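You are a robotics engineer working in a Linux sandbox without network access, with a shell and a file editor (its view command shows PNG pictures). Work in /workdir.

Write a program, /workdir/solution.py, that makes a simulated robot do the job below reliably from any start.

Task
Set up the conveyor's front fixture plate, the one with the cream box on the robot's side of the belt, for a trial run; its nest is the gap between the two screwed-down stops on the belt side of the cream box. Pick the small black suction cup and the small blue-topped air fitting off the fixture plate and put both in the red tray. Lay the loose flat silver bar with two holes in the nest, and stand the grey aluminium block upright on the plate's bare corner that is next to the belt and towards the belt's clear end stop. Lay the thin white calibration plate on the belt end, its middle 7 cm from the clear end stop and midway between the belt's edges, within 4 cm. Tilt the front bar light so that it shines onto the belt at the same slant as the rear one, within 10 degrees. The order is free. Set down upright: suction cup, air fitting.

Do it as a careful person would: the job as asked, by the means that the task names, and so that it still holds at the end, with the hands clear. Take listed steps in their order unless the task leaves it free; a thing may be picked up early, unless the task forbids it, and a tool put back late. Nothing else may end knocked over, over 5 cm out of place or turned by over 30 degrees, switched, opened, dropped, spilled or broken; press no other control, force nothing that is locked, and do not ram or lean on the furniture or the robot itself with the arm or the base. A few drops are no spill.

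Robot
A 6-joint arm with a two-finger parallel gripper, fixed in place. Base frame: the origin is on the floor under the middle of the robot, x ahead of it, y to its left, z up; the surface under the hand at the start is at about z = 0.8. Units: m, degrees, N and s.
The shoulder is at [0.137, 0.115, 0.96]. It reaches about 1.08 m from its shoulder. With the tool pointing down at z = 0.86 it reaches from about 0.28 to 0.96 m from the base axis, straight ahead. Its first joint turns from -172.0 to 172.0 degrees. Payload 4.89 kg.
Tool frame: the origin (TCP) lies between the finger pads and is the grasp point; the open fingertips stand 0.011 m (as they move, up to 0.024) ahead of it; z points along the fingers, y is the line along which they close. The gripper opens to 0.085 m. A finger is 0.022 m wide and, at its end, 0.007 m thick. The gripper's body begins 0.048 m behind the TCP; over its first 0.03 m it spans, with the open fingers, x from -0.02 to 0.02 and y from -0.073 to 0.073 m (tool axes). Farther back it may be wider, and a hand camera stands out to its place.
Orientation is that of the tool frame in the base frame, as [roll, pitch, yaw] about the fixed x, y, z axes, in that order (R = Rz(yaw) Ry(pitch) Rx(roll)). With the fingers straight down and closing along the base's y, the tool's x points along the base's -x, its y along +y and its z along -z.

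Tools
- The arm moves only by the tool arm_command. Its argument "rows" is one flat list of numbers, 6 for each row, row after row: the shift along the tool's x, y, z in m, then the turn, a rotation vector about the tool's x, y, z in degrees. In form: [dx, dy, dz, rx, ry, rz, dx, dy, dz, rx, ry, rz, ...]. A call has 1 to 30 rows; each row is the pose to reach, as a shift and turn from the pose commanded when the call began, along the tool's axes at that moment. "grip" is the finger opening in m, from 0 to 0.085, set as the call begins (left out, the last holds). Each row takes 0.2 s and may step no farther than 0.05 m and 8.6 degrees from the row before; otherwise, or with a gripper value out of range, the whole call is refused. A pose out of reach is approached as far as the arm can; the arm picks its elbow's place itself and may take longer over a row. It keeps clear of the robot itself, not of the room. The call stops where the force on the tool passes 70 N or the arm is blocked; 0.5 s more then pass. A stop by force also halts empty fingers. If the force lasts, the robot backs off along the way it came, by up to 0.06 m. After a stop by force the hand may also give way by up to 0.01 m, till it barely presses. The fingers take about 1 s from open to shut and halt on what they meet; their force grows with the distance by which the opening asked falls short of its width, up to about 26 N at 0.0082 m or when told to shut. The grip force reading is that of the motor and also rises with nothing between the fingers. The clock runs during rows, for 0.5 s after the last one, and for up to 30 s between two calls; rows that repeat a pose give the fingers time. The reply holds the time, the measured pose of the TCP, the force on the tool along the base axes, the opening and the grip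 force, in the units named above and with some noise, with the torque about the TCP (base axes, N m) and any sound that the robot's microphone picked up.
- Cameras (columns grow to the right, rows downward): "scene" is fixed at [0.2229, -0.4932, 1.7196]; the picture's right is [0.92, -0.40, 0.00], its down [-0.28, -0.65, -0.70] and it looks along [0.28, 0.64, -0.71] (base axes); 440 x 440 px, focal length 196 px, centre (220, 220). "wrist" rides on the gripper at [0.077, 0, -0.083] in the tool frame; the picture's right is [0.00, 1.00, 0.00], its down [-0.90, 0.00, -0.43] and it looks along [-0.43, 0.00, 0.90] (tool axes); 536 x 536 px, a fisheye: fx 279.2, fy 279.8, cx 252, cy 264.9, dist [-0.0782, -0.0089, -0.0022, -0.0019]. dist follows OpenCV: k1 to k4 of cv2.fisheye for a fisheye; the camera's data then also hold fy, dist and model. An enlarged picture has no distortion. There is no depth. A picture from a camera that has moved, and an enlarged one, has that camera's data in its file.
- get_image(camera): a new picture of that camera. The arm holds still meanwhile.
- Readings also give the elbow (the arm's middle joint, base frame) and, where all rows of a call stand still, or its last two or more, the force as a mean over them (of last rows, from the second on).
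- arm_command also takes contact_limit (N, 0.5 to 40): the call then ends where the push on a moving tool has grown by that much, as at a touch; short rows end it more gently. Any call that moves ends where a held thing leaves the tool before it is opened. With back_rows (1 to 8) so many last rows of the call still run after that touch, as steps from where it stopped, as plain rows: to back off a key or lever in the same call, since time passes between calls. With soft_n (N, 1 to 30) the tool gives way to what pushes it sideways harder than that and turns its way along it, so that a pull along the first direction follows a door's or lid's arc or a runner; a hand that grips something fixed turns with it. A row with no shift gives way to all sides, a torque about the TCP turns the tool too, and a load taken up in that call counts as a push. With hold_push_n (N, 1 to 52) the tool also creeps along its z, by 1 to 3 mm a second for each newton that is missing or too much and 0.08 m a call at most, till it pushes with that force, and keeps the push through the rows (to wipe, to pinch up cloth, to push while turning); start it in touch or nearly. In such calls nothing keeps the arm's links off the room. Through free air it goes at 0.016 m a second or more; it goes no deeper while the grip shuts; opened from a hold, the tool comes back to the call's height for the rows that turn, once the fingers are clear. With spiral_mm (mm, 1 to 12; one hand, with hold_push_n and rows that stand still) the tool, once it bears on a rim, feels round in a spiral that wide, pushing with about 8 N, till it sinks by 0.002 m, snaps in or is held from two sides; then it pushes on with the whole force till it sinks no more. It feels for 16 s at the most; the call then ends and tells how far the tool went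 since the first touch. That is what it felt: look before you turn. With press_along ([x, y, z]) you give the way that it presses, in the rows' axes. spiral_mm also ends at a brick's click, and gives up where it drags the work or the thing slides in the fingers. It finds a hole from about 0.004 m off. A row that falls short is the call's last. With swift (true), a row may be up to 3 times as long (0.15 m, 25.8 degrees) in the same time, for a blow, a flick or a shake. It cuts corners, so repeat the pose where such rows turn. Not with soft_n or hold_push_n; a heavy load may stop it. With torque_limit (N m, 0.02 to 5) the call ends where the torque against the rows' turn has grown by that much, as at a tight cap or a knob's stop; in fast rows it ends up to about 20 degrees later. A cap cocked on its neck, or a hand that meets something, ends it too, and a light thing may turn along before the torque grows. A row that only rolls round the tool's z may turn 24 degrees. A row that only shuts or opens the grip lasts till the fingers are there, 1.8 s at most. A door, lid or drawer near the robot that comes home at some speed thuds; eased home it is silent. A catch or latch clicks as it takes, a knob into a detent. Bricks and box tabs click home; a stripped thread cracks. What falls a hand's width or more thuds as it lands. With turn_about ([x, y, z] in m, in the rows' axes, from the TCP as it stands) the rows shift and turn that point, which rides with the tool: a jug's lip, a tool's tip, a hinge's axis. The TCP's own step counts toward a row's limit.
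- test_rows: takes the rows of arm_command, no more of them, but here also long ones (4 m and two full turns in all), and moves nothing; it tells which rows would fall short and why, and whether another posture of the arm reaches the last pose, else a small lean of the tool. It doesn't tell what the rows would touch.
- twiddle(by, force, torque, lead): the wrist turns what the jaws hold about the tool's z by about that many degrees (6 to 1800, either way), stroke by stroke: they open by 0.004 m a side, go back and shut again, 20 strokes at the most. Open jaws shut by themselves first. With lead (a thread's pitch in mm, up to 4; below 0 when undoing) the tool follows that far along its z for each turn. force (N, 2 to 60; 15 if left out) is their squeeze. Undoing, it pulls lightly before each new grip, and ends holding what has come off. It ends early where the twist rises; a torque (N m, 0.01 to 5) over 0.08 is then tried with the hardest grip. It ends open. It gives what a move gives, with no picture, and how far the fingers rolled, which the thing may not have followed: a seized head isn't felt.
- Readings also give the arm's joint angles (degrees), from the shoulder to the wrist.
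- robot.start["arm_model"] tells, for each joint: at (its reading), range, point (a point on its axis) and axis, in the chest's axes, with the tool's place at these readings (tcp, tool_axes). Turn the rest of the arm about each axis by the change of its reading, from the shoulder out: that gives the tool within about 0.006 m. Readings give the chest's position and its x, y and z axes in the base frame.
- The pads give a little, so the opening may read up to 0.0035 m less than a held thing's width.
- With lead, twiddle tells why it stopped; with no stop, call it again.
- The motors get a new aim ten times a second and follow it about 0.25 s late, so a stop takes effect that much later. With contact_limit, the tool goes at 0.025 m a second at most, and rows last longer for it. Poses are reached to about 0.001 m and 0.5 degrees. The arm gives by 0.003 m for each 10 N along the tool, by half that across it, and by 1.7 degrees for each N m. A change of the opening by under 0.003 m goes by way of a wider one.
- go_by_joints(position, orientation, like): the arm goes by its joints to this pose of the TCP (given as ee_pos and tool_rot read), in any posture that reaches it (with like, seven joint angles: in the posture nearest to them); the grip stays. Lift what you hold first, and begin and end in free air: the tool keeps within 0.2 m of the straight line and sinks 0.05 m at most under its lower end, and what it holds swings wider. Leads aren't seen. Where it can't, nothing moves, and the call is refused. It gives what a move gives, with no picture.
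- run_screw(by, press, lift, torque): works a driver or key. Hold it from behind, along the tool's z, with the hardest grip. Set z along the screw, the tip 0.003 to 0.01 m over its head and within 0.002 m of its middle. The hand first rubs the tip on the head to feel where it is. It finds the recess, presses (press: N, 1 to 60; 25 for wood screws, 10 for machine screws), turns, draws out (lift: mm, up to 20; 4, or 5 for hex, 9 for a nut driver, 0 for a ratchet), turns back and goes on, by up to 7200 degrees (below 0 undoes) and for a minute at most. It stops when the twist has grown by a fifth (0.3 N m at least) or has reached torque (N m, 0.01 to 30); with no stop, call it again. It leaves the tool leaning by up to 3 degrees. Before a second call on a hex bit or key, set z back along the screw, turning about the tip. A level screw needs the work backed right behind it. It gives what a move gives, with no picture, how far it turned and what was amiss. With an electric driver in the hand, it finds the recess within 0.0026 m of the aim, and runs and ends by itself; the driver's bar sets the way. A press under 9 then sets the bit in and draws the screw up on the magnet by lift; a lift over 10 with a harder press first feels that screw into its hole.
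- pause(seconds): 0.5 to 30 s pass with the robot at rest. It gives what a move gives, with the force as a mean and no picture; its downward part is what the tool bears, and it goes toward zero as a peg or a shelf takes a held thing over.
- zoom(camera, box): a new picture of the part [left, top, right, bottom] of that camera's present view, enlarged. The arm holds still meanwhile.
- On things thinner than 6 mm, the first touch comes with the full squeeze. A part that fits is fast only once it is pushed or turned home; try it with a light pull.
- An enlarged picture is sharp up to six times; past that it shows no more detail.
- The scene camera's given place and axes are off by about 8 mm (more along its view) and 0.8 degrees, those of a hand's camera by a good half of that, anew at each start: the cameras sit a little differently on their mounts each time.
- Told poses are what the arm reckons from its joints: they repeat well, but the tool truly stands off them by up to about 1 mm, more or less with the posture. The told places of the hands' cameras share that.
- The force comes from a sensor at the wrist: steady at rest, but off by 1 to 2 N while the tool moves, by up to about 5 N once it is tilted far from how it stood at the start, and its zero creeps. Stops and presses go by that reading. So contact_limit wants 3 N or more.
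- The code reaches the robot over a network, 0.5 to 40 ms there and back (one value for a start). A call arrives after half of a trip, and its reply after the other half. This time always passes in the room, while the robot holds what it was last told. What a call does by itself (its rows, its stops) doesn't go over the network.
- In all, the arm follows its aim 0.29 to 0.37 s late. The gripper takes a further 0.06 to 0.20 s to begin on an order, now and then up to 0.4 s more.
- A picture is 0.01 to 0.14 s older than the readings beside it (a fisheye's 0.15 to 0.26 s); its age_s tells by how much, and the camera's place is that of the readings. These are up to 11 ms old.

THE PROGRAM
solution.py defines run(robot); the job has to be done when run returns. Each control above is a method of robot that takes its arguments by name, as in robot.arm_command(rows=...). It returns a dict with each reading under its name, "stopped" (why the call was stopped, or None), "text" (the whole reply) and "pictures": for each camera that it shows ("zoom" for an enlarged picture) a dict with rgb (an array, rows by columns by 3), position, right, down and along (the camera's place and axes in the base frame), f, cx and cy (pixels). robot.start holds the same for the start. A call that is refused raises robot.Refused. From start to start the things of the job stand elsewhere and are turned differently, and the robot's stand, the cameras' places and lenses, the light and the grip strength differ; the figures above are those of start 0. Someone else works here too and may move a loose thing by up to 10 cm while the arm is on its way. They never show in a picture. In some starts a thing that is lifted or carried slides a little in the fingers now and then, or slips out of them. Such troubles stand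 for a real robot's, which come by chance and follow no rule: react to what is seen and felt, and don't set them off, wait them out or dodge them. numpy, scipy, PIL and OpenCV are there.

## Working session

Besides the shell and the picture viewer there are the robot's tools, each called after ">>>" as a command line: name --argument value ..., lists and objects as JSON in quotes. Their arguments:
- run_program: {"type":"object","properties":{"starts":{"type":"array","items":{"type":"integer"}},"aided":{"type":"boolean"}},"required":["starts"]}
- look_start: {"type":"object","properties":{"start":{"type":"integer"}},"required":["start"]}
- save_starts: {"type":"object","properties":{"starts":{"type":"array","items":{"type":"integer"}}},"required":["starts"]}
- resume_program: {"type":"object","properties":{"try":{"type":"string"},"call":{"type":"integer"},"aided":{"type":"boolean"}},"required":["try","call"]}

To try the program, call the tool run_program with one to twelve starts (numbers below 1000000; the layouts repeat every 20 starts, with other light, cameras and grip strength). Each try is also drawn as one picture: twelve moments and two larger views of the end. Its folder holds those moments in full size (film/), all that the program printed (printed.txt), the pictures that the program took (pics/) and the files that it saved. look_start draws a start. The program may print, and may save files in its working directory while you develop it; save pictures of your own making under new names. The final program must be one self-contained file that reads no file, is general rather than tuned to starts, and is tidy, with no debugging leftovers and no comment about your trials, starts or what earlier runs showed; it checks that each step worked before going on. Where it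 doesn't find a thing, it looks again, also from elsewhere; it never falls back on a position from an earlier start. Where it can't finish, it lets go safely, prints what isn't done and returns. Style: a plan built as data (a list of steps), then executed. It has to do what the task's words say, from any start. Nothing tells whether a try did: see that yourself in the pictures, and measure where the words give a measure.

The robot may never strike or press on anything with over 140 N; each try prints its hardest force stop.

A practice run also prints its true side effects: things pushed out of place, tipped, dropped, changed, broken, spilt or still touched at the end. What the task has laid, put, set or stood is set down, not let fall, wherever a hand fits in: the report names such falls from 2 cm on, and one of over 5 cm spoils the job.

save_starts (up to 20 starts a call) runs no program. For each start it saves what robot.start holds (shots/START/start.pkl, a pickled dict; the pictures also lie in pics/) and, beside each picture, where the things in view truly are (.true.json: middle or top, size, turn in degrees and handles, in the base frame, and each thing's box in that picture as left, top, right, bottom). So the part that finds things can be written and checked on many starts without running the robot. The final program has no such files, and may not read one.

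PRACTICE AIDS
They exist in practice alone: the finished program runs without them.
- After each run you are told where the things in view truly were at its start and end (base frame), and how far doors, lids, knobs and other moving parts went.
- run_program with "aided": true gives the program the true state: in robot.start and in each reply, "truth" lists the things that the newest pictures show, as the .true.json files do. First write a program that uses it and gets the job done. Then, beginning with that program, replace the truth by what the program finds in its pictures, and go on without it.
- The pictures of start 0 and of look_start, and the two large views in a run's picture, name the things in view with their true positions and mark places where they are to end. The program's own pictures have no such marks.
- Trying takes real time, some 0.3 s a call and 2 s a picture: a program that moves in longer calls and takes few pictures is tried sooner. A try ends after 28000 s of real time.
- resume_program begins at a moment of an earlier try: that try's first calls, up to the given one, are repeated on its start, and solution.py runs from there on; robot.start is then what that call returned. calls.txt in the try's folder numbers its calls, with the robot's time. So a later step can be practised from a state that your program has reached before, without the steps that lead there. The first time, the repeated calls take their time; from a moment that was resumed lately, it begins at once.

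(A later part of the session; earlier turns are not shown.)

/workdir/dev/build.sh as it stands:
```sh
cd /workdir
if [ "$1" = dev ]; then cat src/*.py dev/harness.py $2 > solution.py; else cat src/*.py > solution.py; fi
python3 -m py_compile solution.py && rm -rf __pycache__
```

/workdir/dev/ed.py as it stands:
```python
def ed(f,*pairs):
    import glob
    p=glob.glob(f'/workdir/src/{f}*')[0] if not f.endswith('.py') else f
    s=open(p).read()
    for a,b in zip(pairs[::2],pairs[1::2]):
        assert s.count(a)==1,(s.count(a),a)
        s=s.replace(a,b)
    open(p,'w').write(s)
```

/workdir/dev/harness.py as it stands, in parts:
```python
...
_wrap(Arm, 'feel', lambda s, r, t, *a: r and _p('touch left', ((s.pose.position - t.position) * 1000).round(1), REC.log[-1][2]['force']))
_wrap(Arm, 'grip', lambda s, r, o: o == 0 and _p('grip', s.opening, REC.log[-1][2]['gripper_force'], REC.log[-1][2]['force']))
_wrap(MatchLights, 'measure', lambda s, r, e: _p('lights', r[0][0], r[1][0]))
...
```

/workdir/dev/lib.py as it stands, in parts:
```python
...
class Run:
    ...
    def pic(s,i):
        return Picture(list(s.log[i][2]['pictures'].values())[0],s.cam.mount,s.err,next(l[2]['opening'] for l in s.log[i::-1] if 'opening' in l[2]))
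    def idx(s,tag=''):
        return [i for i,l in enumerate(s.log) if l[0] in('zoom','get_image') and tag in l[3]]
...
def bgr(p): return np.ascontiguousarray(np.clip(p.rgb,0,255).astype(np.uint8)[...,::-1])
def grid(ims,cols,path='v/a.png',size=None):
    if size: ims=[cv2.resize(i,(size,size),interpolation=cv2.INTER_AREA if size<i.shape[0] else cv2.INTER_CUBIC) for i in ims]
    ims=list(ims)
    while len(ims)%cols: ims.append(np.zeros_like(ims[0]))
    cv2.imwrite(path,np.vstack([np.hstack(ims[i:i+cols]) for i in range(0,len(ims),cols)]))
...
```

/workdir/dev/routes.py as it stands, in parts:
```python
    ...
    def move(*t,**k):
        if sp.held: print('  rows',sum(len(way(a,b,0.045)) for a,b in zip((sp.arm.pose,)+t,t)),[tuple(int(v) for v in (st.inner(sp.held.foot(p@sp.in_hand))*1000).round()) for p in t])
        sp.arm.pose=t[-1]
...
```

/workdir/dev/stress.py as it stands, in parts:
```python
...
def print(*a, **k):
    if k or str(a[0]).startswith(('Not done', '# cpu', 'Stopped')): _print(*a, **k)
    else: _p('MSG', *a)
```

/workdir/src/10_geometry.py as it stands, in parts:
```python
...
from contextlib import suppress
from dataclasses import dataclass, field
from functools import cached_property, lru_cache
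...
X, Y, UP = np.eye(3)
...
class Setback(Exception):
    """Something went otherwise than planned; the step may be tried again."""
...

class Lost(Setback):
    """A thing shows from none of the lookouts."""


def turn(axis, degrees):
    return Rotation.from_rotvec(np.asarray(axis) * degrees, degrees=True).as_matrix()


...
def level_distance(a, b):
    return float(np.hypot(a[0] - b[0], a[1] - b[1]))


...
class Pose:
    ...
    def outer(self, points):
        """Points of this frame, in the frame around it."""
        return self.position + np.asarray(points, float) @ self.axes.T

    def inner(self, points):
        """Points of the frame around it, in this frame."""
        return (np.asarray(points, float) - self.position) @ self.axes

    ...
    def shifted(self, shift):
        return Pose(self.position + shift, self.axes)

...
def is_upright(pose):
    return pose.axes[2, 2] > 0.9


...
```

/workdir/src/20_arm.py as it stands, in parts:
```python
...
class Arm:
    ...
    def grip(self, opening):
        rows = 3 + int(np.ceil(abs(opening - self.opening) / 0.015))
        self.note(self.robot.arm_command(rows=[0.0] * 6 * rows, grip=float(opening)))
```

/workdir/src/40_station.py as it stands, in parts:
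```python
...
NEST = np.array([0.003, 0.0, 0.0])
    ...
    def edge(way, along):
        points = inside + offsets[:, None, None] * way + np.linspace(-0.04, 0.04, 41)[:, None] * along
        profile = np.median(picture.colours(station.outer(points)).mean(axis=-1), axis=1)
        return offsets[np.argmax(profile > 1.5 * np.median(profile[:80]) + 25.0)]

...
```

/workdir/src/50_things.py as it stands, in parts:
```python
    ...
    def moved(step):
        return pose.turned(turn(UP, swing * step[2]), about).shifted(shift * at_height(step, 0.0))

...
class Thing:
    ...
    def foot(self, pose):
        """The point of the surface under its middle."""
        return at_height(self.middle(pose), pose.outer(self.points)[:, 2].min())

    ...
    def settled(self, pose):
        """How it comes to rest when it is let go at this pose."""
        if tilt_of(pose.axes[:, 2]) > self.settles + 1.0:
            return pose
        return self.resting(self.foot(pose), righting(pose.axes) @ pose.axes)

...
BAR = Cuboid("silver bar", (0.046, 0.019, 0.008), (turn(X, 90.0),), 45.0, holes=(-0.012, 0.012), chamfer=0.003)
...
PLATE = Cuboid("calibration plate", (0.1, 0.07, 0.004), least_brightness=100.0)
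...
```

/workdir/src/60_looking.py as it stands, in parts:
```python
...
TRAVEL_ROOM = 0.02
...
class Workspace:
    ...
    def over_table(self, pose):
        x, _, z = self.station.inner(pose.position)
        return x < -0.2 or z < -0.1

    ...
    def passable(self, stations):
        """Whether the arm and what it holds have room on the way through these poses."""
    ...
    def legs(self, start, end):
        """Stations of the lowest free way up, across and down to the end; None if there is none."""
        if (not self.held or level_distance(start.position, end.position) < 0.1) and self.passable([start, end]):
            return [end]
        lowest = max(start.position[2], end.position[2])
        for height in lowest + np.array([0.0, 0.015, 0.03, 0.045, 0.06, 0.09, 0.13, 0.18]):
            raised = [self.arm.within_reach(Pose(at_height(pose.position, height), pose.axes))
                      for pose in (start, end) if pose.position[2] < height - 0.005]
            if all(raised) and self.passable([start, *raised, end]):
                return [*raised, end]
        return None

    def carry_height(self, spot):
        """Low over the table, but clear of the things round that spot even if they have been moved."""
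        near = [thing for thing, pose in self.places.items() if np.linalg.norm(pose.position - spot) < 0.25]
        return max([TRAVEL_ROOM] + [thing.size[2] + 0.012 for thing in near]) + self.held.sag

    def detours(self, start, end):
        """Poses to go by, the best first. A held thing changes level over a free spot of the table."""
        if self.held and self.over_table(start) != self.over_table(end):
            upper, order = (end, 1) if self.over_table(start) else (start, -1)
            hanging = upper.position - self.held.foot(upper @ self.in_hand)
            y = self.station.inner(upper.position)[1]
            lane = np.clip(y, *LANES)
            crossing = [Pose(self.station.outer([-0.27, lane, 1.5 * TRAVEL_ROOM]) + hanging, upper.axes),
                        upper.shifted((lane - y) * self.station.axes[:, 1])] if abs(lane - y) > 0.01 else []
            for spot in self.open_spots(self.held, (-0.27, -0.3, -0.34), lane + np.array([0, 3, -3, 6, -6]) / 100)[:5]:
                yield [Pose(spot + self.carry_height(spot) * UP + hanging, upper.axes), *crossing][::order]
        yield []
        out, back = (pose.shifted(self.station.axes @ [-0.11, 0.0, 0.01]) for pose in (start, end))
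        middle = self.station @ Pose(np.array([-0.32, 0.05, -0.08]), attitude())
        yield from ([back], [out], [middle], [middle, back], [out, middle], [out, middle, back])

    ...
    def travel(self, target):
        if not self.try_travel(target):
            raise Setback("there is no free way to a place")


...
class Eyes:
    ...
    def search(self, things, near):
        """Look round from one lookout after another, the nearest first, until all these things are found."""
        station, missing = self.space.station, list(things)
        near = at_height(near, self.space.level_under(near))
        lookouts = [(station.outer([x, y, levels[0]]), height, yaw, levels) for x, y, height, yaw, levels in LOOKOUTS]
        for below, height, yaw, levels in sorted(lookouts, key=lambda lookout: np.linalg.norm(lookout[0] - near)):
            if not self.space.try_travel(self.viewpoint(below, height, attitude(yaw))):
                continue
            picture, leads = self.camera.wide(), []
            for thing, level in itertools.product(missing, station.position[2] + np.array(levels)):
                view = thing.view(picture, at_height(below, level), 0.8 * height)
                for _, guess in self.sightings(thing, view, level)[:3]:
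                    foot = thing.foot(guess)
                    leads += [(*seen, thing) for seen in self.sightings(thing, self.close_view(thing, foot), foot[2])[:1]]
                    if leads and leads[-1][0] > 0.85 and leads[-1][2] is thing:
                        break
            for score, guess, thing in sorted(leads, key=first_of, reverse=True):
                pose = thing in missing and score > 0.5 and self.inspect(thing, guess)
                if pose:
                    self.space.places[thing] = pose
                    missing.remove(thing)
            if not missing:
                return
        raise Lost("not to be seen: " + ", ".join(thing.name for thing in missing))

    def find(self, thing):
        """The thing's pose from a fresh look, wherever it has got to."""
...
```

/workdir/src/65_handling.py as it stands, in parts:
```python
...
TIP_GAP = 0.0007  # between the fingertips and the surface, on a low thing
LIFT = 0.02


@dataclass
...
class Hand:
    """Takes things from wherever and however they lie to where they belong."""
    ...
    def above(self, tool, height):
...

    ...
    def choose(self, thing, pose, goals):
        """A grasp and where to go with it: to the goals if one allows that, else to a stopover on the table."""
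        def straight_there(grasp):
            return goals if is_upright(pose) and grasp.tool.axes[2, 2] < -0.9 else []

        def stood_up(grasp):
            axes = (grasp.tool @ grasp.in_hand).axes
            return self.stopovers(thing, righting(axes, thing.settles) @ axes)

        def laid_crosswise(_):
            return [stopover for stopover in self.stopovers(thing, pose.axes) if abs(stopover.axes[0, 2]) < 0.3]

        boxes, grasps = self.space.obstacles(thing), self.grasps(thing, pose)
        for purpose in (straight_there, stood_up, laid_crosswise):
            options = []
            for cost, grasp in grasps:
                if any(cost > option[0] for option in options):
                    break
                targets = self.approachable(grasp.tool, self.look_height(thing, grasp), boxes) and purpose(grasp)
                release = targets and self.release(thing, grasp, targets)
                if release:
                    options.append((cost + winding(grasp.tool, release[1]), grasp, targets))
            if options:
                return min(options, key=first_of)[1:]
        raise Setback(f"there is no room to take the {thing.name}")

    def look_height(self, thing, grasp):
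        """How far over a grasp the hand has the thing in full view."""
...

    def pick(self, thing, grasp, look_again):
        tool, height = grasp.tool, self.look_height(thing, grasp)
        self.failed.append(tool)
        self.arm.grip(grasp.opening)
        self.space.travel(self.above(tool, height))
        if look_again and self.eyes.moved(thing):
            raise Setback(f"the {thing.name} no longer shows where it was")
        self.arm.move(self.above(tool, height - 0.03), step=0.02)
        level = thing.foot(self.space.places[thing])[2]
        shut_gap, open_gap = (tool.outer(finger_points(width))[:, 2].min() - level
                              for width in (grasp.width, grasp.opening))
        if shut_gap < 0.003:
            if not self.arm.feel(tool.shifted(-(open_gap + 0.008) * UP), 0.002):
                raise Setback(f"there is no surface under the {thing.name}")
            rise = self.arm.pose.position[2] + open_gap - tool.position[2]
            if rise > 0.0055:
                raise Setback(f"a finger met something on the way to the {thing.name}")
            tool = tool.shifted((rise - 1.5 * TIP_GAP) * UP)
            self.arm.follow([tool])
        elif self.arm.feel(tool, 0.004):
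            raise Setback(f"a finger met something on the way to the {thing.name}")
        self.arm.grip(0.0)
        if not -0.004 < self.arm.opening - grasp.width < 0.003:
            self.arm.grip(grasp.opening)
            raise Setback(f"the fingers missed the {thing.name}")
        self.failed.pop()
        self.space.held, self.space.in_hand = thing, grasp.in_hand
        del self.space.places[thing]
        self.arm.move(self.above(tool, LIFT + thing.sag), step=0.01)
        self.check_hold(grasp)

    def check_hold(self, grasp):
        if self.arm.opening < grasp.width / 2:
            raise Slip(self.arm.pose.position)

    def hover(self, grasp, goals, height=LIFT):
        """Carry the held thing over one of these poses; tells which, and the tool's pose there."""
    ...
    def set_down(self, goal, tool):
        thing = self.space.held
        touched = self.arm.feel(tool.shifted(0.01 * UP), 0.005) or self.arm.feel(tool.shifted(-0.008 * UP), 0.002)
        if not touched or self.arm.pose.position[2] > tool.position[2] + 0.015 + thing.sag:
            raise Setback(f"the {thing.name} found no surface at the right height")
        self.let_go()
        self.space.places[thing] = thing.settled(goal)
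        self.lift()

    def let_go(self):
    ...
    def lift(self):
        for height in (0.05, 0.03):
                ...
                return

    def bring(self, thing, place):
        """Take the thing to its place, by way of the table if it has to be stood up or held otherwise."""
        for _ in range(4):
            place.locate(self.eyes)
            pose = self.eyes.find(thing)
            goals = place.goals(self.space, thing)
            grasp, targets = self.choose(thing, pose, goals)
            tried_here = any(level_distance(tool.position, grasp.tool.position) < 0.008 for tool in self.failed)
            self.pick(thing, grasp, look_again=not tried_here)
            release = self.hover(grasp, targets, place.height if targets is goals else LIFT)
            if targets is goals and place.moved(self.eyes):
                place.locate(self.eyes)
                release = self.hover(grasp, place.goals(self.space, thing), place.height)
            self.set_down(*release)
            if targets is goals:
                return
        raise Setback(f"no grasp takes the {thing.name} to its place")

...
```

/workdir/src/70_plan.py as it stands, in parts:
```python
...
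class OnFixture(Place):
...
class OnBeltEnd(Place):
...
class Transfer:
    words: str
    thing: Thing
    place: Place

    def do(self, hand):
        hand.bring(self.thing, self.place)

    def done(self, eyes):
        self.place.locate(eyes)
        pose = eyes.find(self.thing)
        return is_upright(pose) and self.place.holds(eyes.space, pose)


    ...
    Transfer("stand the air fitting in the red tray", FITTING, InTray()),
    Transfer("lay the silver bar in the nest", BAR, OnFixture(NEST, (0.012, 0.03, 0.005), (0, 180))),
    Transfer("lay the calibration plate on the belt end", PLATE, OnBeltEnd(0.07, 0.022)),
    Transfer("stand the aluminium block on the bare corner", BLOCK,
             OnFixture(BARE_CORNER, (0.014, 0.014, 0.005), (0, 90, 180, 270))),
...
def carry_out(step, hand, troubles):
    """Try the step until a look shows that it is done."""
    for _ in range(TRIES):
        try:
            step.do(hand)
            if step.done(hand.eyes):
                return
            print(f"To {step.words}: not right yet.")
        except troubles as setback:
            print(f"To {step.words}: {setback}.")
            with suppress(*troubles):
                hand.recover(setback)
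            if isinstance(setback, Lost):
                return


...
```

```bash
cd /workdir && sed -n 181,185p runs/017_start104/calls.txt; cat > solution.py <<'E'
H = 0.04
def run(robot):
    n = int(H / 0.01)
    r = robot.arm_command(rows=sum([[0, 0, -0.01 * (i + 1), 0, 0, 0] for i in range(n)], []) + [0, 0, -H, 0, 0, 0] * 2); print(r['ee_pos'], r['opening'])
    r = robot.arm_command(rows=sum([[0, 0, 0.002 * (i + 1), 0, 0, 0] for i in range(int(H / 0.002) + 3)], []), contact_limit=3); print(r['ee_pos'], r['stopped'])
    robot.arm_command(rows=[0] * 24, grip=0.082)
    robot.arm_command(rows=sum([[0, 0, -0.02 * (i + 1), 0, 0, 0] for i in range(4)], []))
E
```

```text
181 300.7 s arm_command
182 301.5 s arm_command
183 304.5 s arm_command
184 306.1 s arm_command
185 307.6 s arm_command
```

>>> resume_program --try "017_start104" --call 183

```text
start 104: the program ran to its end; ended at 312 s after 4 calls; force stops 0; side effects: target was dropped, not set down; dotted calibration plate was let fall 8 cm into its place; picture: runs/018_start104/film.png
truly, at the start (base frame, m): reject tray top [0.294, 0.126, 0.802], turned -178.0 degrees; push-in air fitting middle [0.751, -0.201, 1.06], turned -38.0 degrees; aluminium sample block middle [0.401, -0.036, 0.823], turned 84.0 degrees; front fixture plate corner top [0.73, -0.212, 1.05], turned -90.0 degrees; front bar light middle [0.806, 0.307, 1.113], turned to 5.0 degrees (shut 0.0, open 75.0); spare stop block middle [0.428, -0.197, 0.804], turned 128.0 degrees; front fixture nest top [0.74, -0.092, 1.052], turned -90.0 degrees; dotted calibration plate middle [0.306, -0.234, 0.802], turned 0.0 degrees; belt end top [0.886, -0.255, 1.017], turned -90.0 degrees; front fixture plate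 middle [0.69, -0.1, 1.0], slid to 0.0 (shut 0.0, open 0.932)
truly, at the end (base frame, m): reject tray top [0.294, 0.126, 0.802], turned -178.0 degrees; aluminium sample block middle [0.401, -0.036, 0.823], turned 84.0 degrees; front fixture plate corner top [0.73, -0.212, 1.05], turned -90.0 degrees; front bar light middle [0.806, 0.307, 1.113], turned to 5.0 degrees (shut 0.0, open 75.0); front fixture nest top [0.74, -0.092, 1.052], turned -90.0 degrees; dotted calibration plate middle [0.879, -0.248, 1.019], turned -96.0 degrees; belt end top [0.886, -0.255, 1.017], turned -90.0 degrees; circuit board middle [0.934, -0.065, 1.018], turned -88.0 degrees; front fixture plate middle [0.69, -0.1, 1.0], slid to 0.0 (shut 0.0, open 0.932); rear fixture plate middle [1.077, -0.102, 1.004], slid to 0.0 (shut 0.0, open 0.932); rear board pusher middle [1.091, -0.092, 1.061], slid to 0.0 (shut 0.0, open 0.092); front drag chain bend middle [0.662, -0.067, 0.826], slid to 0.0 (shut 0.0, open 0.468)
truly, parts that move: front bar light turns from 0 (shut) to 75 (open) degrees: 5 at the start, 5 to 5 on the way, 5 at the end; front fixture plate slides from 0 (shut) to 932 (open) mm: 0 at the start, 0 to 0 on the way, 0 at the end; front drag chain bend slides from 0 (shut) to 468 (open) mm: 0 at the start, 0 to 0 on the way, 0 at the end; rear board pusher slides from 0 (shut) to 92 (open) mm: 0 at the start, 0 to 0 on the way, 0 at the end; rear fixture plate slides from 0 (shut) to 932 (open) mm: 0 at the start, 0 to 0 on the way, 0 at the end; main switch turns from 0 (shut) to 90 (open) degrees: 90 at the start, 90 to 90 on the way, 90 at the end; belt start button slides from 0 (shut) to 3 (open) mm: -0 at the start, -0 to -0 on the way, -0 at the end; belt stop button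 slides from 0 (shut) to 3 (open) mm: -0 at the start, -0 to -0 on the way, -0 at the end
[0.8798, -0.2469, 1.0562] 0.0699
[0.8793, -0.2475, 1.034] stopped in row 13: the force on the tool changed by as much as was asked; the commanded pose now lies on the row's line, as far along as the tool got
```

```bash
cd /workdir && sed -i 's/^H = 0.04/H = 0.07/; s/0.002 \* (i + 1)/0.003 * (i + 1)/; s/int(H \/ 0.002)/int(H \/ 0.003)/' solution.py; cat solution.py | head -3
```

```text
H = 0.07
def run(robot):
    n = int(H / 0.01)
```

>>> resume_program --try "017_start104" --call 183

```text
start 104: the program ran to its end; ended at 311 s after 4 calls; force stops 0; side effects: target was dropped, not set down; dotted calibration plate was let fall 8 cm into its place; picture: runs/019_start104/film.png
truly, at the start (base frame, m): reject tray top [0.294, 0.126, 0.802], turned -178.0 degrees; push-in air fitting middle [0.751, -0.201, 1.06], turned -38.0 degrees; aluminium sample block middle [0.401, -0.036, 0.823], turned 84.0 degrees; front fixture plate corner top [0.73, -0.212, 1.05], turned -90.0 degrees; front bar light middle [0.806, 0.307, 1.113], turned to 5.0 degrees (shut 0.0, open 75.0); spare stop block middle [0.428, -0.197, 0.804], turned 128.0 degrees; front fixture nest top [0.74, -0.092, 1.052], turned -90.0 degrees; dotted calibration plate middle [0.306, -0.234, 0.802], turned 0.0 degrees; belt end top [0.886, -0.255, 1.017], turned -90.0 degrees; front fixture plate middle [0.69, -0.1, 1.0], slid to 0.0 (shut 0.0, open 0.932)
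truly, at the end (base frame, m): reject tray top [0.294, 0.126, 0.802], turned -178.0 degrees; aluminium sample block middle [0.401, -0.036, 0.823], turned 84.0 degrees; front fixture plate corner top [0.73, -0.212, 1.05], turned -90.0 degrees; front bar light middle [0.806, 0.307, 1.113], turned to 5.0 degrees (shut 0.0, open 75.0); front fixture nest top [0.74, -0.092, 1.052], turned -90.0 degrees; dotted calibration plate middle [0.88, -0.247, 1.019], turned -96.0 degrees; belt end top [0.886, -0.255, 1.017], turned -90.0 degrees; circuit board middle [0.934, -0.065, 1.018], turned -88.0 degrees; front fixture plate middle [0.69, -0.1, 1.0], slid to 0.0 (shut 0.0, open 0.932); rear fixture plate middle [1.077, -0.102, 1.004], slid to 0.0 (shut 0.0, open 0.932); rear board pusher middle [1.091, -0.092, 1.061], slid to 0.0 (shut 0.0, open 0.092); front drag chain bend middle [0.662, -0.067, 0.826], slid to 0.0 (shut 0.0, open 0.468)
truly, parts that move: front bar light turns from 0 (shut) to 75 (open) degrees: 5 at the start, 5 to 5 on the way, 5 at the end; front fixture plate slides from 0 (shut) to 932 (open) mm: 0 at the start, 0 to 0 on the way, 0 at the end; rear fixture plate slides from 0 (shut) to 932 (open) mm: 0 at the start, 0 to 0 on the way, 0 at the end; rear board pusher slides from 0 (shut) to 92 (open) mm: 0 at the start, 0 to 0 on the way, 0 at the end; front drag chain bend slides from 0 (shut) to 468 (open) mm: 0 at the start, 0 to 0 on the way, 0 at the end
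[0.8798, -0.2469, 1.0562] 0.0699
[0.8798, -0.2471, 1.0339] stopped in row 10: the force on the tool changed by as much as was asked; the commanded pose now lies on the row's line, as far along as the tool got
```

```bash
cd /workdir
cat > /tmp/e.py <<'E'
exec(open('dev/ed.py').read())
ed('10', '''class Lost(Setback):
    """A thing shows from none of the lookouts."""''', '''class DeadEnd(Setback):
    """A setback that another try right away would not mend."""''',
'from dataclasses import dataclass, field', 'from dataclasses import dataclass, field, replace')
ed('60', 'raise Lost(', 'raise DeadEnd(',
'''        if (not self.held or level_distance(start.position, end.position) < 0.1) and self.passable([start, end]):
''', '''        climbs_across = (level_distance(start.position, end.position) > 0.1
                         and abs(start.position[2] - end.position[2]) > 0.05)
        if not (self.held and climbs_across) and self.passable([start, end]):
''',
'thing.size[2] + 0.012 for', 'thing.size[2] + 0.006 for',
'[-0.27, lane, 1.5 * TRAVEL_ROOM]', '[-0.27, lane, 0.033]')
ed('65', '''        raise Setback(f"there is no room to take the {thing.name}")''', '''        raise DeadEnd(f"there is no room to take the {thing.name}")''',
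'''LIFT = 0.02
''', '''LIFT = 0.02
SQUEEZE = 0.011  # asked to shut by so much more than a thing's width, the fingers grip with their whole force
''',
'''        tool, height = grasp.tool, self.look_height(thing, grasp)
        self.failed.append(tool)
        self.arm.grip(grasp.opening)
        self.space.travel(self.above(tool, height))
        if look_again and self.eyes.moved(thing):
            raise Setback(f"the {thing.name} no longer shows where it was")
        self.arm.move(self.above(tool, height - 0.03), step=0.02)
        level = thing.foot(self.space.places[thing])[2]
''', '''        height = self.look_height(thing, grasp)
        self.failed.append(grasp.tool)
        self.arm.grip(grasp.opening)
        self.space.travel(self.above(grasp.tool, height))
        if look_again and self.eyes.moved(thing):
            raise Setback(f"the {thing.name} no longer shows where it was")
        self.arm.move(self.above(grasp.tool, height - 0.03), step=0.02)
        self.take(thing, grasp)
        self.failed.pop()

    def take(self, thing, grasp):
        """Feel down to the grasp, shut the fingers and lift the thing."""
        tool, level = grasp.tool, thing.foot(grasp.tool @ grasp.in_hand)[2]
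''',
'''        self.arm.grip(0.0)
''', '''        self.arm.grip(max(grasp.width - SQUEEZE, 0.0))
''',
'''        self.failed.pop()
        self.space.held, self.space.in_hand''', '''        self.space.held, self.space.in_hand''',
'''    def check_hold(self, grasp):
        if self.arm.opening < grasp.width / 2:''', '''    def deepen(self, grasp, perch):
        """Rest the held thing on a low perch and take it anew with the fingertips at the table, well below its edge."""
        thing, axes = self.space.held, (grasp.tool @ grasp.in_hand).axes
        top = self.space.places[perch].outer(perch.size[2] * UP)
        rests = [Pose(top, turn(UP, yaw) @ axes) for yaw in sorted(range(-90, 91, 15), key=abs)]
        if self.release(thing, grasp, rests):
            rest, tool = self.hover(grasp, rests)
            self.set_down(rest, tool)
            self.take(thing, replace(grasp, tool=tool.shifted(-perch.size[2] * UP), opening=self.arm.opening))

    def check_hold(self, grasp):
        if self.arm.opening < grasp.width - SQUEEZE / 2:''',
'''        self.space.places[thing] = thing.settled(goal)
        self.lift()
''', '''        self.space.places[thing] = thing.settled(goal)
''',
'''    def bring(self, thing, place):''', '''    def bring(self, thing, place, perch=None):''',
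'''            release = self.hover(grasp, targets, place.height''', '''            if targets is goals and perch in self.space.places and is_upright(self.space.places[perch]) \\
                    and self.space.over_table(self.space.places[perch]) and self.space.over_table(pose):
                self.deepen(grasp, perch)
            release = self.hover(grasp, targets, place.height''',
'''            self.set_down(*release)
''', '''            self.set_down(*release)
            self.lift()
''')
ed('70', 'isinstance(setback, Lost)', 'isinstance(setback, DeadEnd)',
'''    place: Place

    def do(self, hand):
        hand.bring(self.thing, self.place)''', '''    place: Place
    perch: Thing = None  # what a thin thing is rested on for a firmer hold

    def do(self, hand):
        hand.bring(self.thing, self.place, self.perch)''',
'''    Transfer("lay the silver bar in the nest", BAR, OnFixture(NEST, (0.012, 0.03, 0.005), (0, 180))),
    Transfer("lay the calibration plate on the belt end", PLATE, OnBeltEnd(0.07, 0.022)),
''', '''    Transfer("lay the calibration plate on the belt end", PLATE, OnBeltEnd(0.07, 0.022), perch=BAR),
    Transfer("lay the silver bar in the nest", BAR, OnFixture(NEST, (0.012, 0.03, 0.005), (0, 180))),
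''')
E
python3 /tmp/e.py; sed -i "s/lambda s, r, o: o == 0 and _p('grip'/lambda s, r, o: o < s.opening - 0.003 and _p('grip'/" dev/harness.py; python3 dev/routes.py | head -15; sh dev/build.sh dev
```

```text
suction cup 0.011 [  0.  -0. -15.]
  rows 29 [(0, -20, 65), (-270, -20, 65), (-270, -20, -198), (-372, 310, -198), (-372, 310, -211)]
  t 1.9
air fitting 0.0045 [  0.  -0. -30.]
  rows 27 [(-270, -130, 20), (-270, -130, -198), (-428, 290, -198), (-428, 290, -211)]
  t 0.9
calibration plate 0.0007 [   0.   -0. -100.]
  rows 31 [(-270, -196, -198), (-270, -136, 33), (-270, -136, 48), (146, -136, 42), (144, -136, -13), (144, -156, -13)]
  t 0.3
silver bar 0.0007 [ 0. -0. 30.]
  rows 24 [(-270, 0, -198), (-270, 0, 65), (3, 0, 65), (3, 0, 20)]
  t 0.4
aluminium block 0.008 [ 0. -0. 10.]
  rows 18 [(-270, -123, -214), (-270, -123, 36), (-5, -123, 36)]
  t 0.5
```

```bash
cd /workdir && cat > /tmp/e.py <<'E'
exec(open('dev/ed.py').read())
ed('65', '''            pose = self.eyes.find(thing)
            goals = place.goals''', '''            perch_ready = perch and self.lies_on_table(perch)
            pose = self.eyes.find(thing)
            goals = place.goals''',
'''            if targets is goals and perch in self.space.places and is_upright(self.space.places[perch]) \\
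                    and self.space.over_table(self.space.places[perch]) and self.space.over_table(pose):
''', '''            if targets is goals and perch_ready and self.space.over_table(pose):
''',
'''    def deepen(self, grasp, perch):''', '''    def lies_on_table(self, thing):
        with suppress(DeadEnd):
            pose = self.eyes.find(thing)
            return is_upright(pose) and self.space.over_table(pose)
        return False

    def deepen(self, grasp, perch):''')
E
python3 /tmp/e.py; sh dev/build.sh dev
```

```text
(no output)
```

>>> run_program --starts '[59,63,101,104,22,57]' --aided true

```text
start 59: the program ran to its end; ended at 448 s after 289 calls; force stops 0; side effects: none; picture: runs/020_start59/film.png
truly, at the start (base frame, m): reject tray top [0.385, 0.403, 0.802], turned 66.0 degrees; aluminium sample block middle [0.44, 0.068, 0.823], turned -41.0 degrees; front fixture plate corner top [0.73, -0.162, 1.05], turned -90.0 degrees; front bar light middle [0.806, 0.357, 1.113], turned to 5.0 degrees (shut 0.0, open 75.0); spare stop block middle [0.434, -0.148, 0.804], turned 1.0 degrees; front fixture nest top [0.74, -0.042, 1.052], turned -90.0 degrees; dotted calibration plate middle [0.275, -0.2, 0.802], turned -90.0 degrees; belt end top [0.886, -0.205, 1.017], turned -90.0 degrees
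truly, at the end (base frame, m): spare suction cup middle [0.398, 0.43, 0.816], turned -35.0 degrees; reject tray top [0.385, 0.403, 0.802], turned 66.0 degrees; push-in air fitting middle [0.374, 0.375, 0.814], turned 80.0 degrees; aluminium sample block middle [0.736, -0.163, 1.073], turned 0.0 degrees; front fixture plate corner top [0.73, -0.162, 1.05], turned -90.0 degrees; front bar light middle [0.806, 0.357, 1.113], turned to 40.1 degrees (shut 0.0, open 75.0); spare stop block middle [0.744, -0.041, 1.054], turned 90.0 degrees; front fixture nest top [0.74, -0.042, 1.052], turned -90.0 degrees; dotted calibration plate middle [0.885, -0.196, 1.019], turned -90.0 degrees; belt end top [0.886, -0.205, 1.017], turned -90.0 degrees
truly, parts that move: front bar light turns from 0 (shut) to 75 (open) degrees: 5 at the start, 4.9 to 40.1 on the way, 40.1 at the end; front fixture plate slides from 0 (shut) to 932 (open) mm: 0 at the start, 0 to 0 on the way, 0 at the end; front drag chain bend slides from 0 (shut) to 468 (open) mm: 0 at the start, 0 to 0 on the way, 0 at the end; rear board pusher slides from 0 (shut) to 92 (open) mm: 0 at the start, 0 to 0 on the way, 0 at the end; rear fixture plate slides from 0 (shut) to 932 (open) mm: 0 at the start, 0 to 0 on the way, 0 at the end; rear drag chain bend slides from 0 (shut) to 468 (open) mm: 0 at the start, 0 to 0 on the way, 0 at the end; front board pusher slides from 0 (shut) to 92 (open) mm: 0 at the start, 0 to 0 on the way, 0 at the end; main switch turns from 0 (shut) to 90 (open) degrees: 90 at the start, 90 to 90 on the way, 90 at the end
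# 171 STOP at [0.4718, -0.0413, 0.9492]
To lay the silver bar in the nest: it slipped out of the fingers.
To lay the silver bar in the nest: the silver bar no longer shows where it was.
# cpu 31.8 pictures 119

start 63: the program ran to its end; ended at 3024 s after 2020 calls; force stops 1, the hardest at 70 N; side effects: none; picture: runs/020_start63/film.png
truly, at the start (base frame, m): reject tray top [0.437, 0.216, 0.802], turned -175.0 degrees; push-in air fitting middle [0.735, -0.139, 1.06], turned -12.0 degrees; aluminium sample block middle [0.43, 0.047, 0.823], turned -87.0 degrees; front fixture plate corner top [0.73, -0.162, 1.05], turned -90.0 degrees; front bar light middle [0.806, 0.357, 1.113], turned to 5.0 degrees (shut 0.0, open 75.0); spare stop block middle [0.407, -0.082, 0.804], turned -20.0 degrees; dotted calibration plate middle [0.275, -0.2, 0.802], turned -90.0 degrees; belt end top [0.886, -0.205, 1.017], turned -90.0 degrees; front fixture plate middle [0.69, -0.05, 1.0], slid to 0.0 (shut 0.0, open 0.932)
truly, at the end (base frame, m): spare suction cup middle [0.467, 0.217, 0.816], turned 59.0 degrees; reject tray top [0.437, 0.216, 0.802], turned -175.0 degrees; push-in air fitting middle [0.407, 0.212, 0.814], turned 38.0 degrees; aluminium sample block middle [0.736, -0.164, 1.073], turned -90.0 degrees; front fixture plate corner top [0.73, -0.162, 1.05], turned -90.0 degrees; front bar light middle [0.806, 0.357, 1.113], turned to 39.3 degrees (shut 0.0, open 75.0); dotted calibration plate middle [0.406, -0.083, 0.81], turned -45.0 degrees; belt end top [0.886, -0.205, 1.017], turned -90.0 degrees; front fixture plate middle [0.69, -0.05, 1.0], slid to 0.0 (shut 0.0, open 0.932)
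truly, parts that move: front bar light turns from 0 (shut) to 75 (open) degrees: 5 at the start, 5 to 39.3 on the way, 39.3 at the end; front fixture plate slides from 0 (shut) to 932 (open) mm: 0 at the start, 0 to 0 on the way, 0 at the end; front drag chain bend slides from 0 (shut) to 468 (open) mm: 0 at the start, 0 to 0 on the way, 0 at the end; rear board pusher slides from 0 (shut) to 92 (open) mm: 0 at the start, 0 to 0 on the way, 0 at the end; rear fixture plate slides from 0 (shut) to 932 (open) mm: 0 at the start, 0 to 0 on the way, 0 at the end; rear drag chain bend slides from 0 (shut) to 468 (open) mm: 0 at the start, 0 to 0 on the way, 0 at the end; front board pusher slides from 0 (shut) to 92 (open) mm: 0 at the start, 0 to 0 on the way, 0 at the end; main switch turns from 0 (shut) to 90 (open) degrees: 90 at the start, 90 to 90 on the way, 90 at the end
To stand the suction cup in the red tray: the suction cup no longer shows where it was.
# 155 STOP at [0.4053, -0.0815, 0.8355]
To lay the calibration plate on the belt end: it slipped out of the fingers.
To lay the calibration plate on the belt end: not to be seen: calibration plate.
# 441 STOP at [0.6712, -0.4259, 0.964]
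To lay the silver bar in the nest: stopped in row 18: the force on the tool passed its limit at 70 N (the readings are from after the stop); the commanded pose is now the measured one.
To lay the silver bar in the nest: not to be seen: silver bar.
To lay the calibration plate on the belt end: not to be seen: calibration plate.
To lay the silver bar in the nest: not to be seen: silver bar.
To lay the calibration plate on the belt end: not to be seen: calibration plate.
To lay the silver bar in the nest: not to be seen: silver bar.
Not done: lay the calibration plate on the belt end.
Not done: lay the silver bar in the nest.
# cpu 684.2 pictures 1188

start 101: the program ran to its end; ended at 398 s after 258 calls; force stops 0; side effects: none; picture: runs/020_start101/film.png
truly, at the start (base frame, m): reject tray top [0.47, 0.368, 0.802], turned -155.0 degrees; push-in air fitting middle [0.809, -0.12, 1.06], turned -93.0 degrees; aluminium sample block middle [0.381, 0.053, 0.823], turned 178.0 degrees; front fixture plate corner top [0.78, -0.112, 1.05], turned -90.0 degrees; front bar light middle [0.856, 0.407, 1.113], turned to 5.0 degrees (shut 0.0, open 75.0); spare stop block middle [0.5, -0.026, 0.804], turned -90.0 degrees; front fixture nest top [0.79, 0.008, 1.052], turned -90.0 degrees; dotted calibration plate middle [0.365, -0.121, 0.802], turned -89.0 degrees; belt end top [0.936, -0.155, 1.017], turned -90.0 degrees
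truly, at the end (base frame, m): spare suction cup middle [0.498, 0.379, 0.816], turned -88.0 degrees; reject tray top [0.47, 0.368, 0.802], turned -155.0 degrees; push-in air fitting middle [0.443, 0.353, 0.814], turned -52.0 degrees; aluminium sample block middle [0.786, -0.115, 1.073], turned -180.0 degrees; front fixture plate corner top [0.78, -0.112, 1.05], turned -90.0 degrees; front bar light middle [0.856, 0.407, 1.113], turned to 39.6 degrees (shut 0.0, open 75.0); front fixture nest top [0.79, 0.008, 1.052], turned -90.0 degrees; dotted calibration plate middle [0.935, -0.146, 1.019], turned -90.0 degrees; belt end top [0.936, -0.155, 1.017], turned -90.0 degrees
truly, parts that move: front bar light turns from 0 (shut) to 75 (open) degrees: 5 at the start, 5 to 39.6 on the way, 39.6 at the end; front fixture plate slides from 0 (shut) to 932 (open) mm: 0 at the start, 0 to 0 on the way, 0 at the end; front drag chain bend slides from 0 (shut) to 468 (open) mm: 0 at the start, 0 to 0 on the way, 0 at the end; rear board pusher slides from 0 (shut) to 92 (open) mm: 0 at the start, 0 to 0 on the way, 0 at the end; rear fixture plate slides from 0 (shut) to 932 (open) mm: 0 at the start, 0 to 0 on the way, 0 at the end; rear bar light turns from 0 (shut) to 75 (open) degrees: 42 at the start, 42 to 42 on the way, 42 at the end; main switch turns from 0 (shut) to 90 (open) degrees: 90 at the start, 90 to 90 on the way, 90 at the end; belt start button slides from 0 (shut) to 3 (open) mm: -0 at the start, -0 to -0 on the way, -0 at the end
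# cpu 29.4 pictures 108

start 104: the program ran to its end; ended at 414 s after 271 calls; force stops 0; side effects: none; picture: runs/020_start104/film.png
truly, at the start (base frame, m): reject tray top [0.294, 0.126, 0.802], turned -178.0 degrees; push-in air fitting middle [0.751, -0.201, 1.06], turned -38.0 degrees; aluminium sample block middle [0.401, -0.036, 0.823], turned 84.0 degrees; front fixture plate corner top [0.73, -0.212, 1.05], turned -90.0 degrees; front bar light middle [0.806, 0.307, 1.113], turned to 5.0 degrees (shut 0.0, open 75.0); spare stop block middle [0.428, -0.197, 0.804], turned 128.0 degrees; front fixture nest top [0.74, -0.092, 1.052], turned -90.0 degrees; dotted calibration plate middle [0.306, -0.234, 0.802], turned 0.0 degrees; belt end top [0.886, -0.255, 1.017], turned -90.0 degrees; front fixture plate middle [0.69, -0.1, 1.0], slid to 0.0 (shut 0.0, open 0.932)
truly, at the end (base frame, m): spare suction cup middle [0.323, 0.125, 0.816], turned 49.0 degrees; reject tray top [0.294, 0.126, 0.802], turned -178.0 degrees; push-in air fitting middle [0.263, 0.143, 0.814], turned -5.0 degrees; aluminium sample block middle [0.735, -0.215, 1.073], turned 90.0 degrees; front fixture plate corner top [0.73, -0.212, 1.05], turned -90.0 degrees; front bar light middle [0.806, 0.307, 1.113], turned to 40.5 degrees (shut 0.0, open 75.0); front fixture nest top [0.74, -0.092, 1.052], turned -90.0 degrees; dotted calibration plate middle [0.884, -0.245, 1.019], turned -90.0 degrees; belt end top [0.886, -0.255, 1.017], turned -90.0 degrees; front fixture plate middle [0.69, -0.1, 1.0], slid to 0.0 (shut 0.0, open 0.932)
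truly, parts that move: front bar light turns from 0 (shut) to 75 (open) degrees: 5 at the start, 5 to 40.5 on the way, 40.5 at the end; front fixture plate slides from 0 (shut) to 932 (open) mm: 0 at the start, 0 to 0 on the way, 0 at the end; front drag chain bend slides from 0 (shut) to 468 (open) mm: 0 at the start, 0 to 0 on the way, 0 at the end; rear board pusher slides from 0 (shut) to 92 (open) mm: 0 at the start, 0 to 0 on the way, 0 at the end; rear fixture plate slides from 0 (shut) to 932 (open) mm: 0 at the start, 0 to 0 on the way, 0 at the end; front board pusher slides from 0 (shut) to 92 (open) mm: 0 at the start, 0 to 0 on the way, 0 at the end; main switch turns from 0 (shut) to 90 (open) degrees: 90 at the start, 90 to 90 on the way, 90 at the end; belt start button slides from 0 (shut) to 3 (open) mm: -0 at the start, -0 to -0 on the way, -0 at the end
# 168 STOP at [0.4703, -0.1211, 0.9957]
To lay the silver bar in the nest: it slipped out of the fingers.
# cpu 31.2 pictures 110

start 22: the program ran to its end; ended at 396 s after 260 calls; force stops 0; side effects: none; picture: runs/020_start22/film.png
truly, at the start (base frame, m): reject tray top [0.395, 0.219, 0.802], turned -37.0 degrees; push-in air fitting middle [0.758, -0.192, 1.06], turned -9.0 degrees; aluminium sample block middle [0.299, -0.079, 0.823], turned -15.0 degrees; front fixture plate corner top [0.73, -0.212, 1.05], turned -90.0 degrees; front bar light middle [0.806, 0.307, 1.113], turned to 5.0 degrees (shut 0.0, open 75.0); spare stop block middle [0.365, -0.128, 0.804], turned 18.0 degrees; front fixture nest top [0.74, -0.092, 1.052], turned -90.0 degrees; dotted calibration plate middle [0.275, -0.25, 0.802], turned -90.0 degrees; belt end top [0.886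, -0.255, 1.017], turned -90.0 degrees
truly, at the end (base frame, m): spare suction cup middle [0.417, 0.199, 0.816], turned 113.0 degrees; reject tray top [0.395, 0.219, 0.802], turned -37.0 degrees; push-in air fitting middle [0.37, 0.236, 0.814], turned 23.0 degrees; aluminium sample block middle [0.735, -0.215, 1.073], turned 0.0 degrees; front fixture plate corner top [0.73, -0.212, 1.05], turned -90.0 degrees; front bar light middle [0.806, 0.307, 1.113], turned to 39.7 degrees (shut 0.0, open 75.0); spare stop block middle [0.742, -0.092, 1.054], turned 90.0 degrees; front fixture nest top [0.74, -0.092, 1.052], turned -90.0 degrees; dotted calibration plate middle [0.884, -0.245, 1.019], turned -90.0 degrees; belt end top [0.886, -0.255, 1.017], turned -90.0 degrees
truly, parts that move: front bar light turns from 0 (shut) to 75 (open) degrees: 5 at the start, 4.9 to 39.7 on the way, 39.7 at the end; front fixture plate slides from 0 (shut) to 932 (open) mm: 0 at the start, 0 to 0 on the way, 0 at the end; front drag chain bend slides from 0 (shut) to 468 (open) mm: 0 at the start, 0 to 0 on the way, 0 at the end; rear board pusher slides from 0 (shut) to 92 (open) mm: 0 at the start, 0 to 0 on the way, 0 at the end; rear fixture plate slides from 0 (shut) to 932 (open) mm: 0 at the start, 0 to 0 on the way, 0 at the end; rear drag chain bend slides from 0 (shut) to 468 (open) mm: 0 at the start, 0 to 0 on the way, 0 at the end; main switch turns from 0 (shut) to 90 (open) degrees: 90 at the start, 90 to 90 on the way, 90 at the end; belt start button slides from 0 (shut) to 3 (open) mm: -0 at the start, -0 to -0 on the way, -0 at the end
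# cpu 28.4 pictures 108

start 57: the program ran to its end; ended at 430 s after 282 calls; force stops 0; side effects: none; picture: runs/020_start57/film.png
truly, at the start (base frame, m): reject tray top [0.305, 0.352, 0.802], turned -82.0 degrees; aluminium sample block middle [0.356, -0.003, 0.823], turned 104.0 degrees; front fixture plate corner top [0.73, -0.162, 1.05], turned -90.0 degrees; front bar light middle [0.806, 0.357, 1.113], turned to 5.0 degrees (shut 0.0, open 75.0); spare stop block middle [0.427, -0.177, 0.804], turned 95.0 degrees; front fixture nest top [0.74, -0.042, 1.052], turned -90.0 degrees; dotted calibration plate middle [0.275, -0.2, 0.802], turned -90.0 degrees; belt end top [0.886, -0.205, 1.017], turned -90.0 degrees; front fixture plate middle [0.69, -0.05, 1.0], slid to 0.0 (shut 0.0, open 0.932)
truly, at the end (base frame, m): spare suction cup middle [0.301, 0.381, 0.816], turned -131.0 degrees; reject tray top [0.305, 0.352, 0.802], turned -82.0 degrees; push-in air fitting middle [0.309, 0.321, 0.814], turned -27.0 degrees; aluminium sample block middle [0.736, -0.164, 1.073], turned 90.0 degrees; front fixture plate corner top [0.73, -0.162, 1.05], turned -90.0 degrees; front bar light middle [0.806, 0.357, 1.113], turned to 40.3 degrees (shut 0.0, open 75.0); spare stop block middle [0.743, -0.04, 1.054], turned 90.0 degrees; front fixture nest top [0.74, -0.042, 1.052], turned -90.0 degrees; dotted calibration plate middle [0.884, -0.196, 1.019], turned -90.0 degrees; belt end top [0.886, -0.205, 1.017], turned -90.0 degrees; front fixture plate middle [0.69, -0.05, 1.0], slid to 0.0 (shut 0.0, open 0.932)
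truly, parts that move: front bar light turns from 0 (shut) to 75 (open) degrees: 5 at the start, 5 to 40.3 on the way, 40.3 at the end; front fixture plate slides from 0 (shut) to 932 (open) mm: 0 at the start, 0 to 0 on the way, 0 at the end; front drag chain bend slides from 0 (shut) to 468 (open) mm: 0 at the start, 0 to 0 on the way, 0 at the end; rear board pusher slides from 0 (shut) to 92 (open) mm: 0 at the start, 0 to 0 on the way, 0 at the end; rear fixture plate slides from 0 (shut) to 932 (open) mm: 0 at the start, 0 to 0 on the way, 0 at the end; main switch turns from 0 (shut) to 90 (open) degrees: 90 at the start, 90 to 90 on the way, 90 at the end; belt start button slides from 0 (shut) to 3 (open) mm: -0 at the start, -0 to -0 on the way, -0 at the end; rear bar light turns from 0 (shut) to 75 (open) degrees: 42 at the start, 42 to 42 on the way, 42 at the end
To stand the air fitting in the red tray: the fingers missed the air fitting.
# cpu 30.5 pictures 118
```

```bash
cd /workdir
grep -A12 "^155 STOP" runs/020_start63/dev.txt | cut -c1-140; grep -B6 "^441 STOP" runs/020_start63/dev.txt | cut -c1-140; cat > /tmp/a.py <<'E'
exec(open('dev/lib.py').read())
r=Run('runs/020_start63')
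for i in range(432,443):
    n,kw,rep,tag=r.log[i]
    if 'ee_pos' in rep: print(i,n,r.st.inner(rep['ee_pos']),rep['tool_rot'],rep['force'],tag[:50])
ii=[i for i in r.idx() if r.log[i][0]=='get_image' and 300<i<445]
print([(i,r.st.inner(r.pic(i).position).round(2)) for i in ii] if hasattr(r.pic(ii[0]),'position') else ii)
sc=np.ascontiguousarray(r.start['pictures']['scene']['rgb'][...,::-1]).astype(np.uint8)
grid([sc]+[bgr(r.pic(i)) for i in ii[-3:]],2,size=620)
E
python3 /tmp/a.py
```

```text
155 STOP stopped in row 5: the held thing left the tool; the commande [0.4053, -0.0815, 0.8355] 0.0592
160 inspect silver bar [-0.0] NONE at [ 0.4056 -0.0819  0.8003] up yaw 70 err [-1.4  0.1] tilt 0
162 wide silver bar 0.8 [0.4] err [ -3.3 -42.8] tilt 0
167 inspect silver bar [0.14] NONE at [ 0.4036 -0.1242  0.8003] tipped 45 yaw 135 err [ -3.4 -42.2] tilt 0
169 wide silver bar 0.8 [0.47, 0.44, 0.39] err [-45.8  21.3] tilt 0
174 wide silver bar 0.8 [0.48, 0.48] err [39.6  2.7] tilt 0
178 wide silver bar 0.8 [0.44, 0.4] err [ 39.7 -23.9] tilt 0
184 inspect silver bar [0.31] NONE at [ 0.4061 -0.1266  0.8003] tipped 45 yaw 135 err [ -0.9 -44.6] tilt 0
186 wide silver bar 0.8 [0.49, 0.46, 0.41] err [ 18.  -45.7] tilt 0
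191 wide silver bar 0.8 [0.5, 0.43] err [-3.5 45.9] tilt 0
195 wide silver bar 0.8 [] []
197 wide silver bar 1.05 [0.51, 0.37] err [329.2 -37.7] tilt 0
199 wide silver bar 1.091 [0.42] err [191.7  19.2] tilt 0
429 wide silver bar 0.8 [0.44] err [37.2  4.9] tilt 0
432 wide silver bar 0.8 [] []
434 wide silver bar 1.05 [0.4] err [332.3  81.9] tilt 0
435 wide silver bar 1.091 [] []
435 wide silver bar 1.017 [] []
437 wide silver bar 0.8 [0.39] err [ 350.2 -385.2] tilt 0
441 STOP stopped in row 18: the force on the tool passed its limit at [0.6712, -0.4259, 0.964] 0.0592
433 arm_command [-0.0315 -0.0517  0.147 ] [-180.0, 0.3, -130.0] [-0.4, 0.3, -0.4] follow<move<try_travel<search<find<bring<do
436 arm_command [-0.0334 -0.369   0.0482] [-179.9, 0.1, 149.8] [-0.4, 0.3, -0.6] follow<move<try_travel<search<find<bring<do
439 arm_command [ 0.0582 -0.3735 -0.1216] [176.0, 20.6, 36.2] [-0.9, -0.1, -0.1] follow<move<try_travel<inspect<g<search<find
441 arm_command [-0.0683 -0.3849 -0.0863] [179.9, 21.9, 88.2] [-1.7, -0.2, 1.6] follow<move<try_travel<inspect<g<search<find
442 arm_command [-0.0683 -0.3852 -0.0368] [179.9, 21.9, 88.2] [-0.7, -1.0, -0.4] follow<move<lift<recover<carry_out<run<run
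[302, 310, 329, 360, 362, 370, 373, 380, 399, 407, 424, 429, 432, 434, 437, 444]
```

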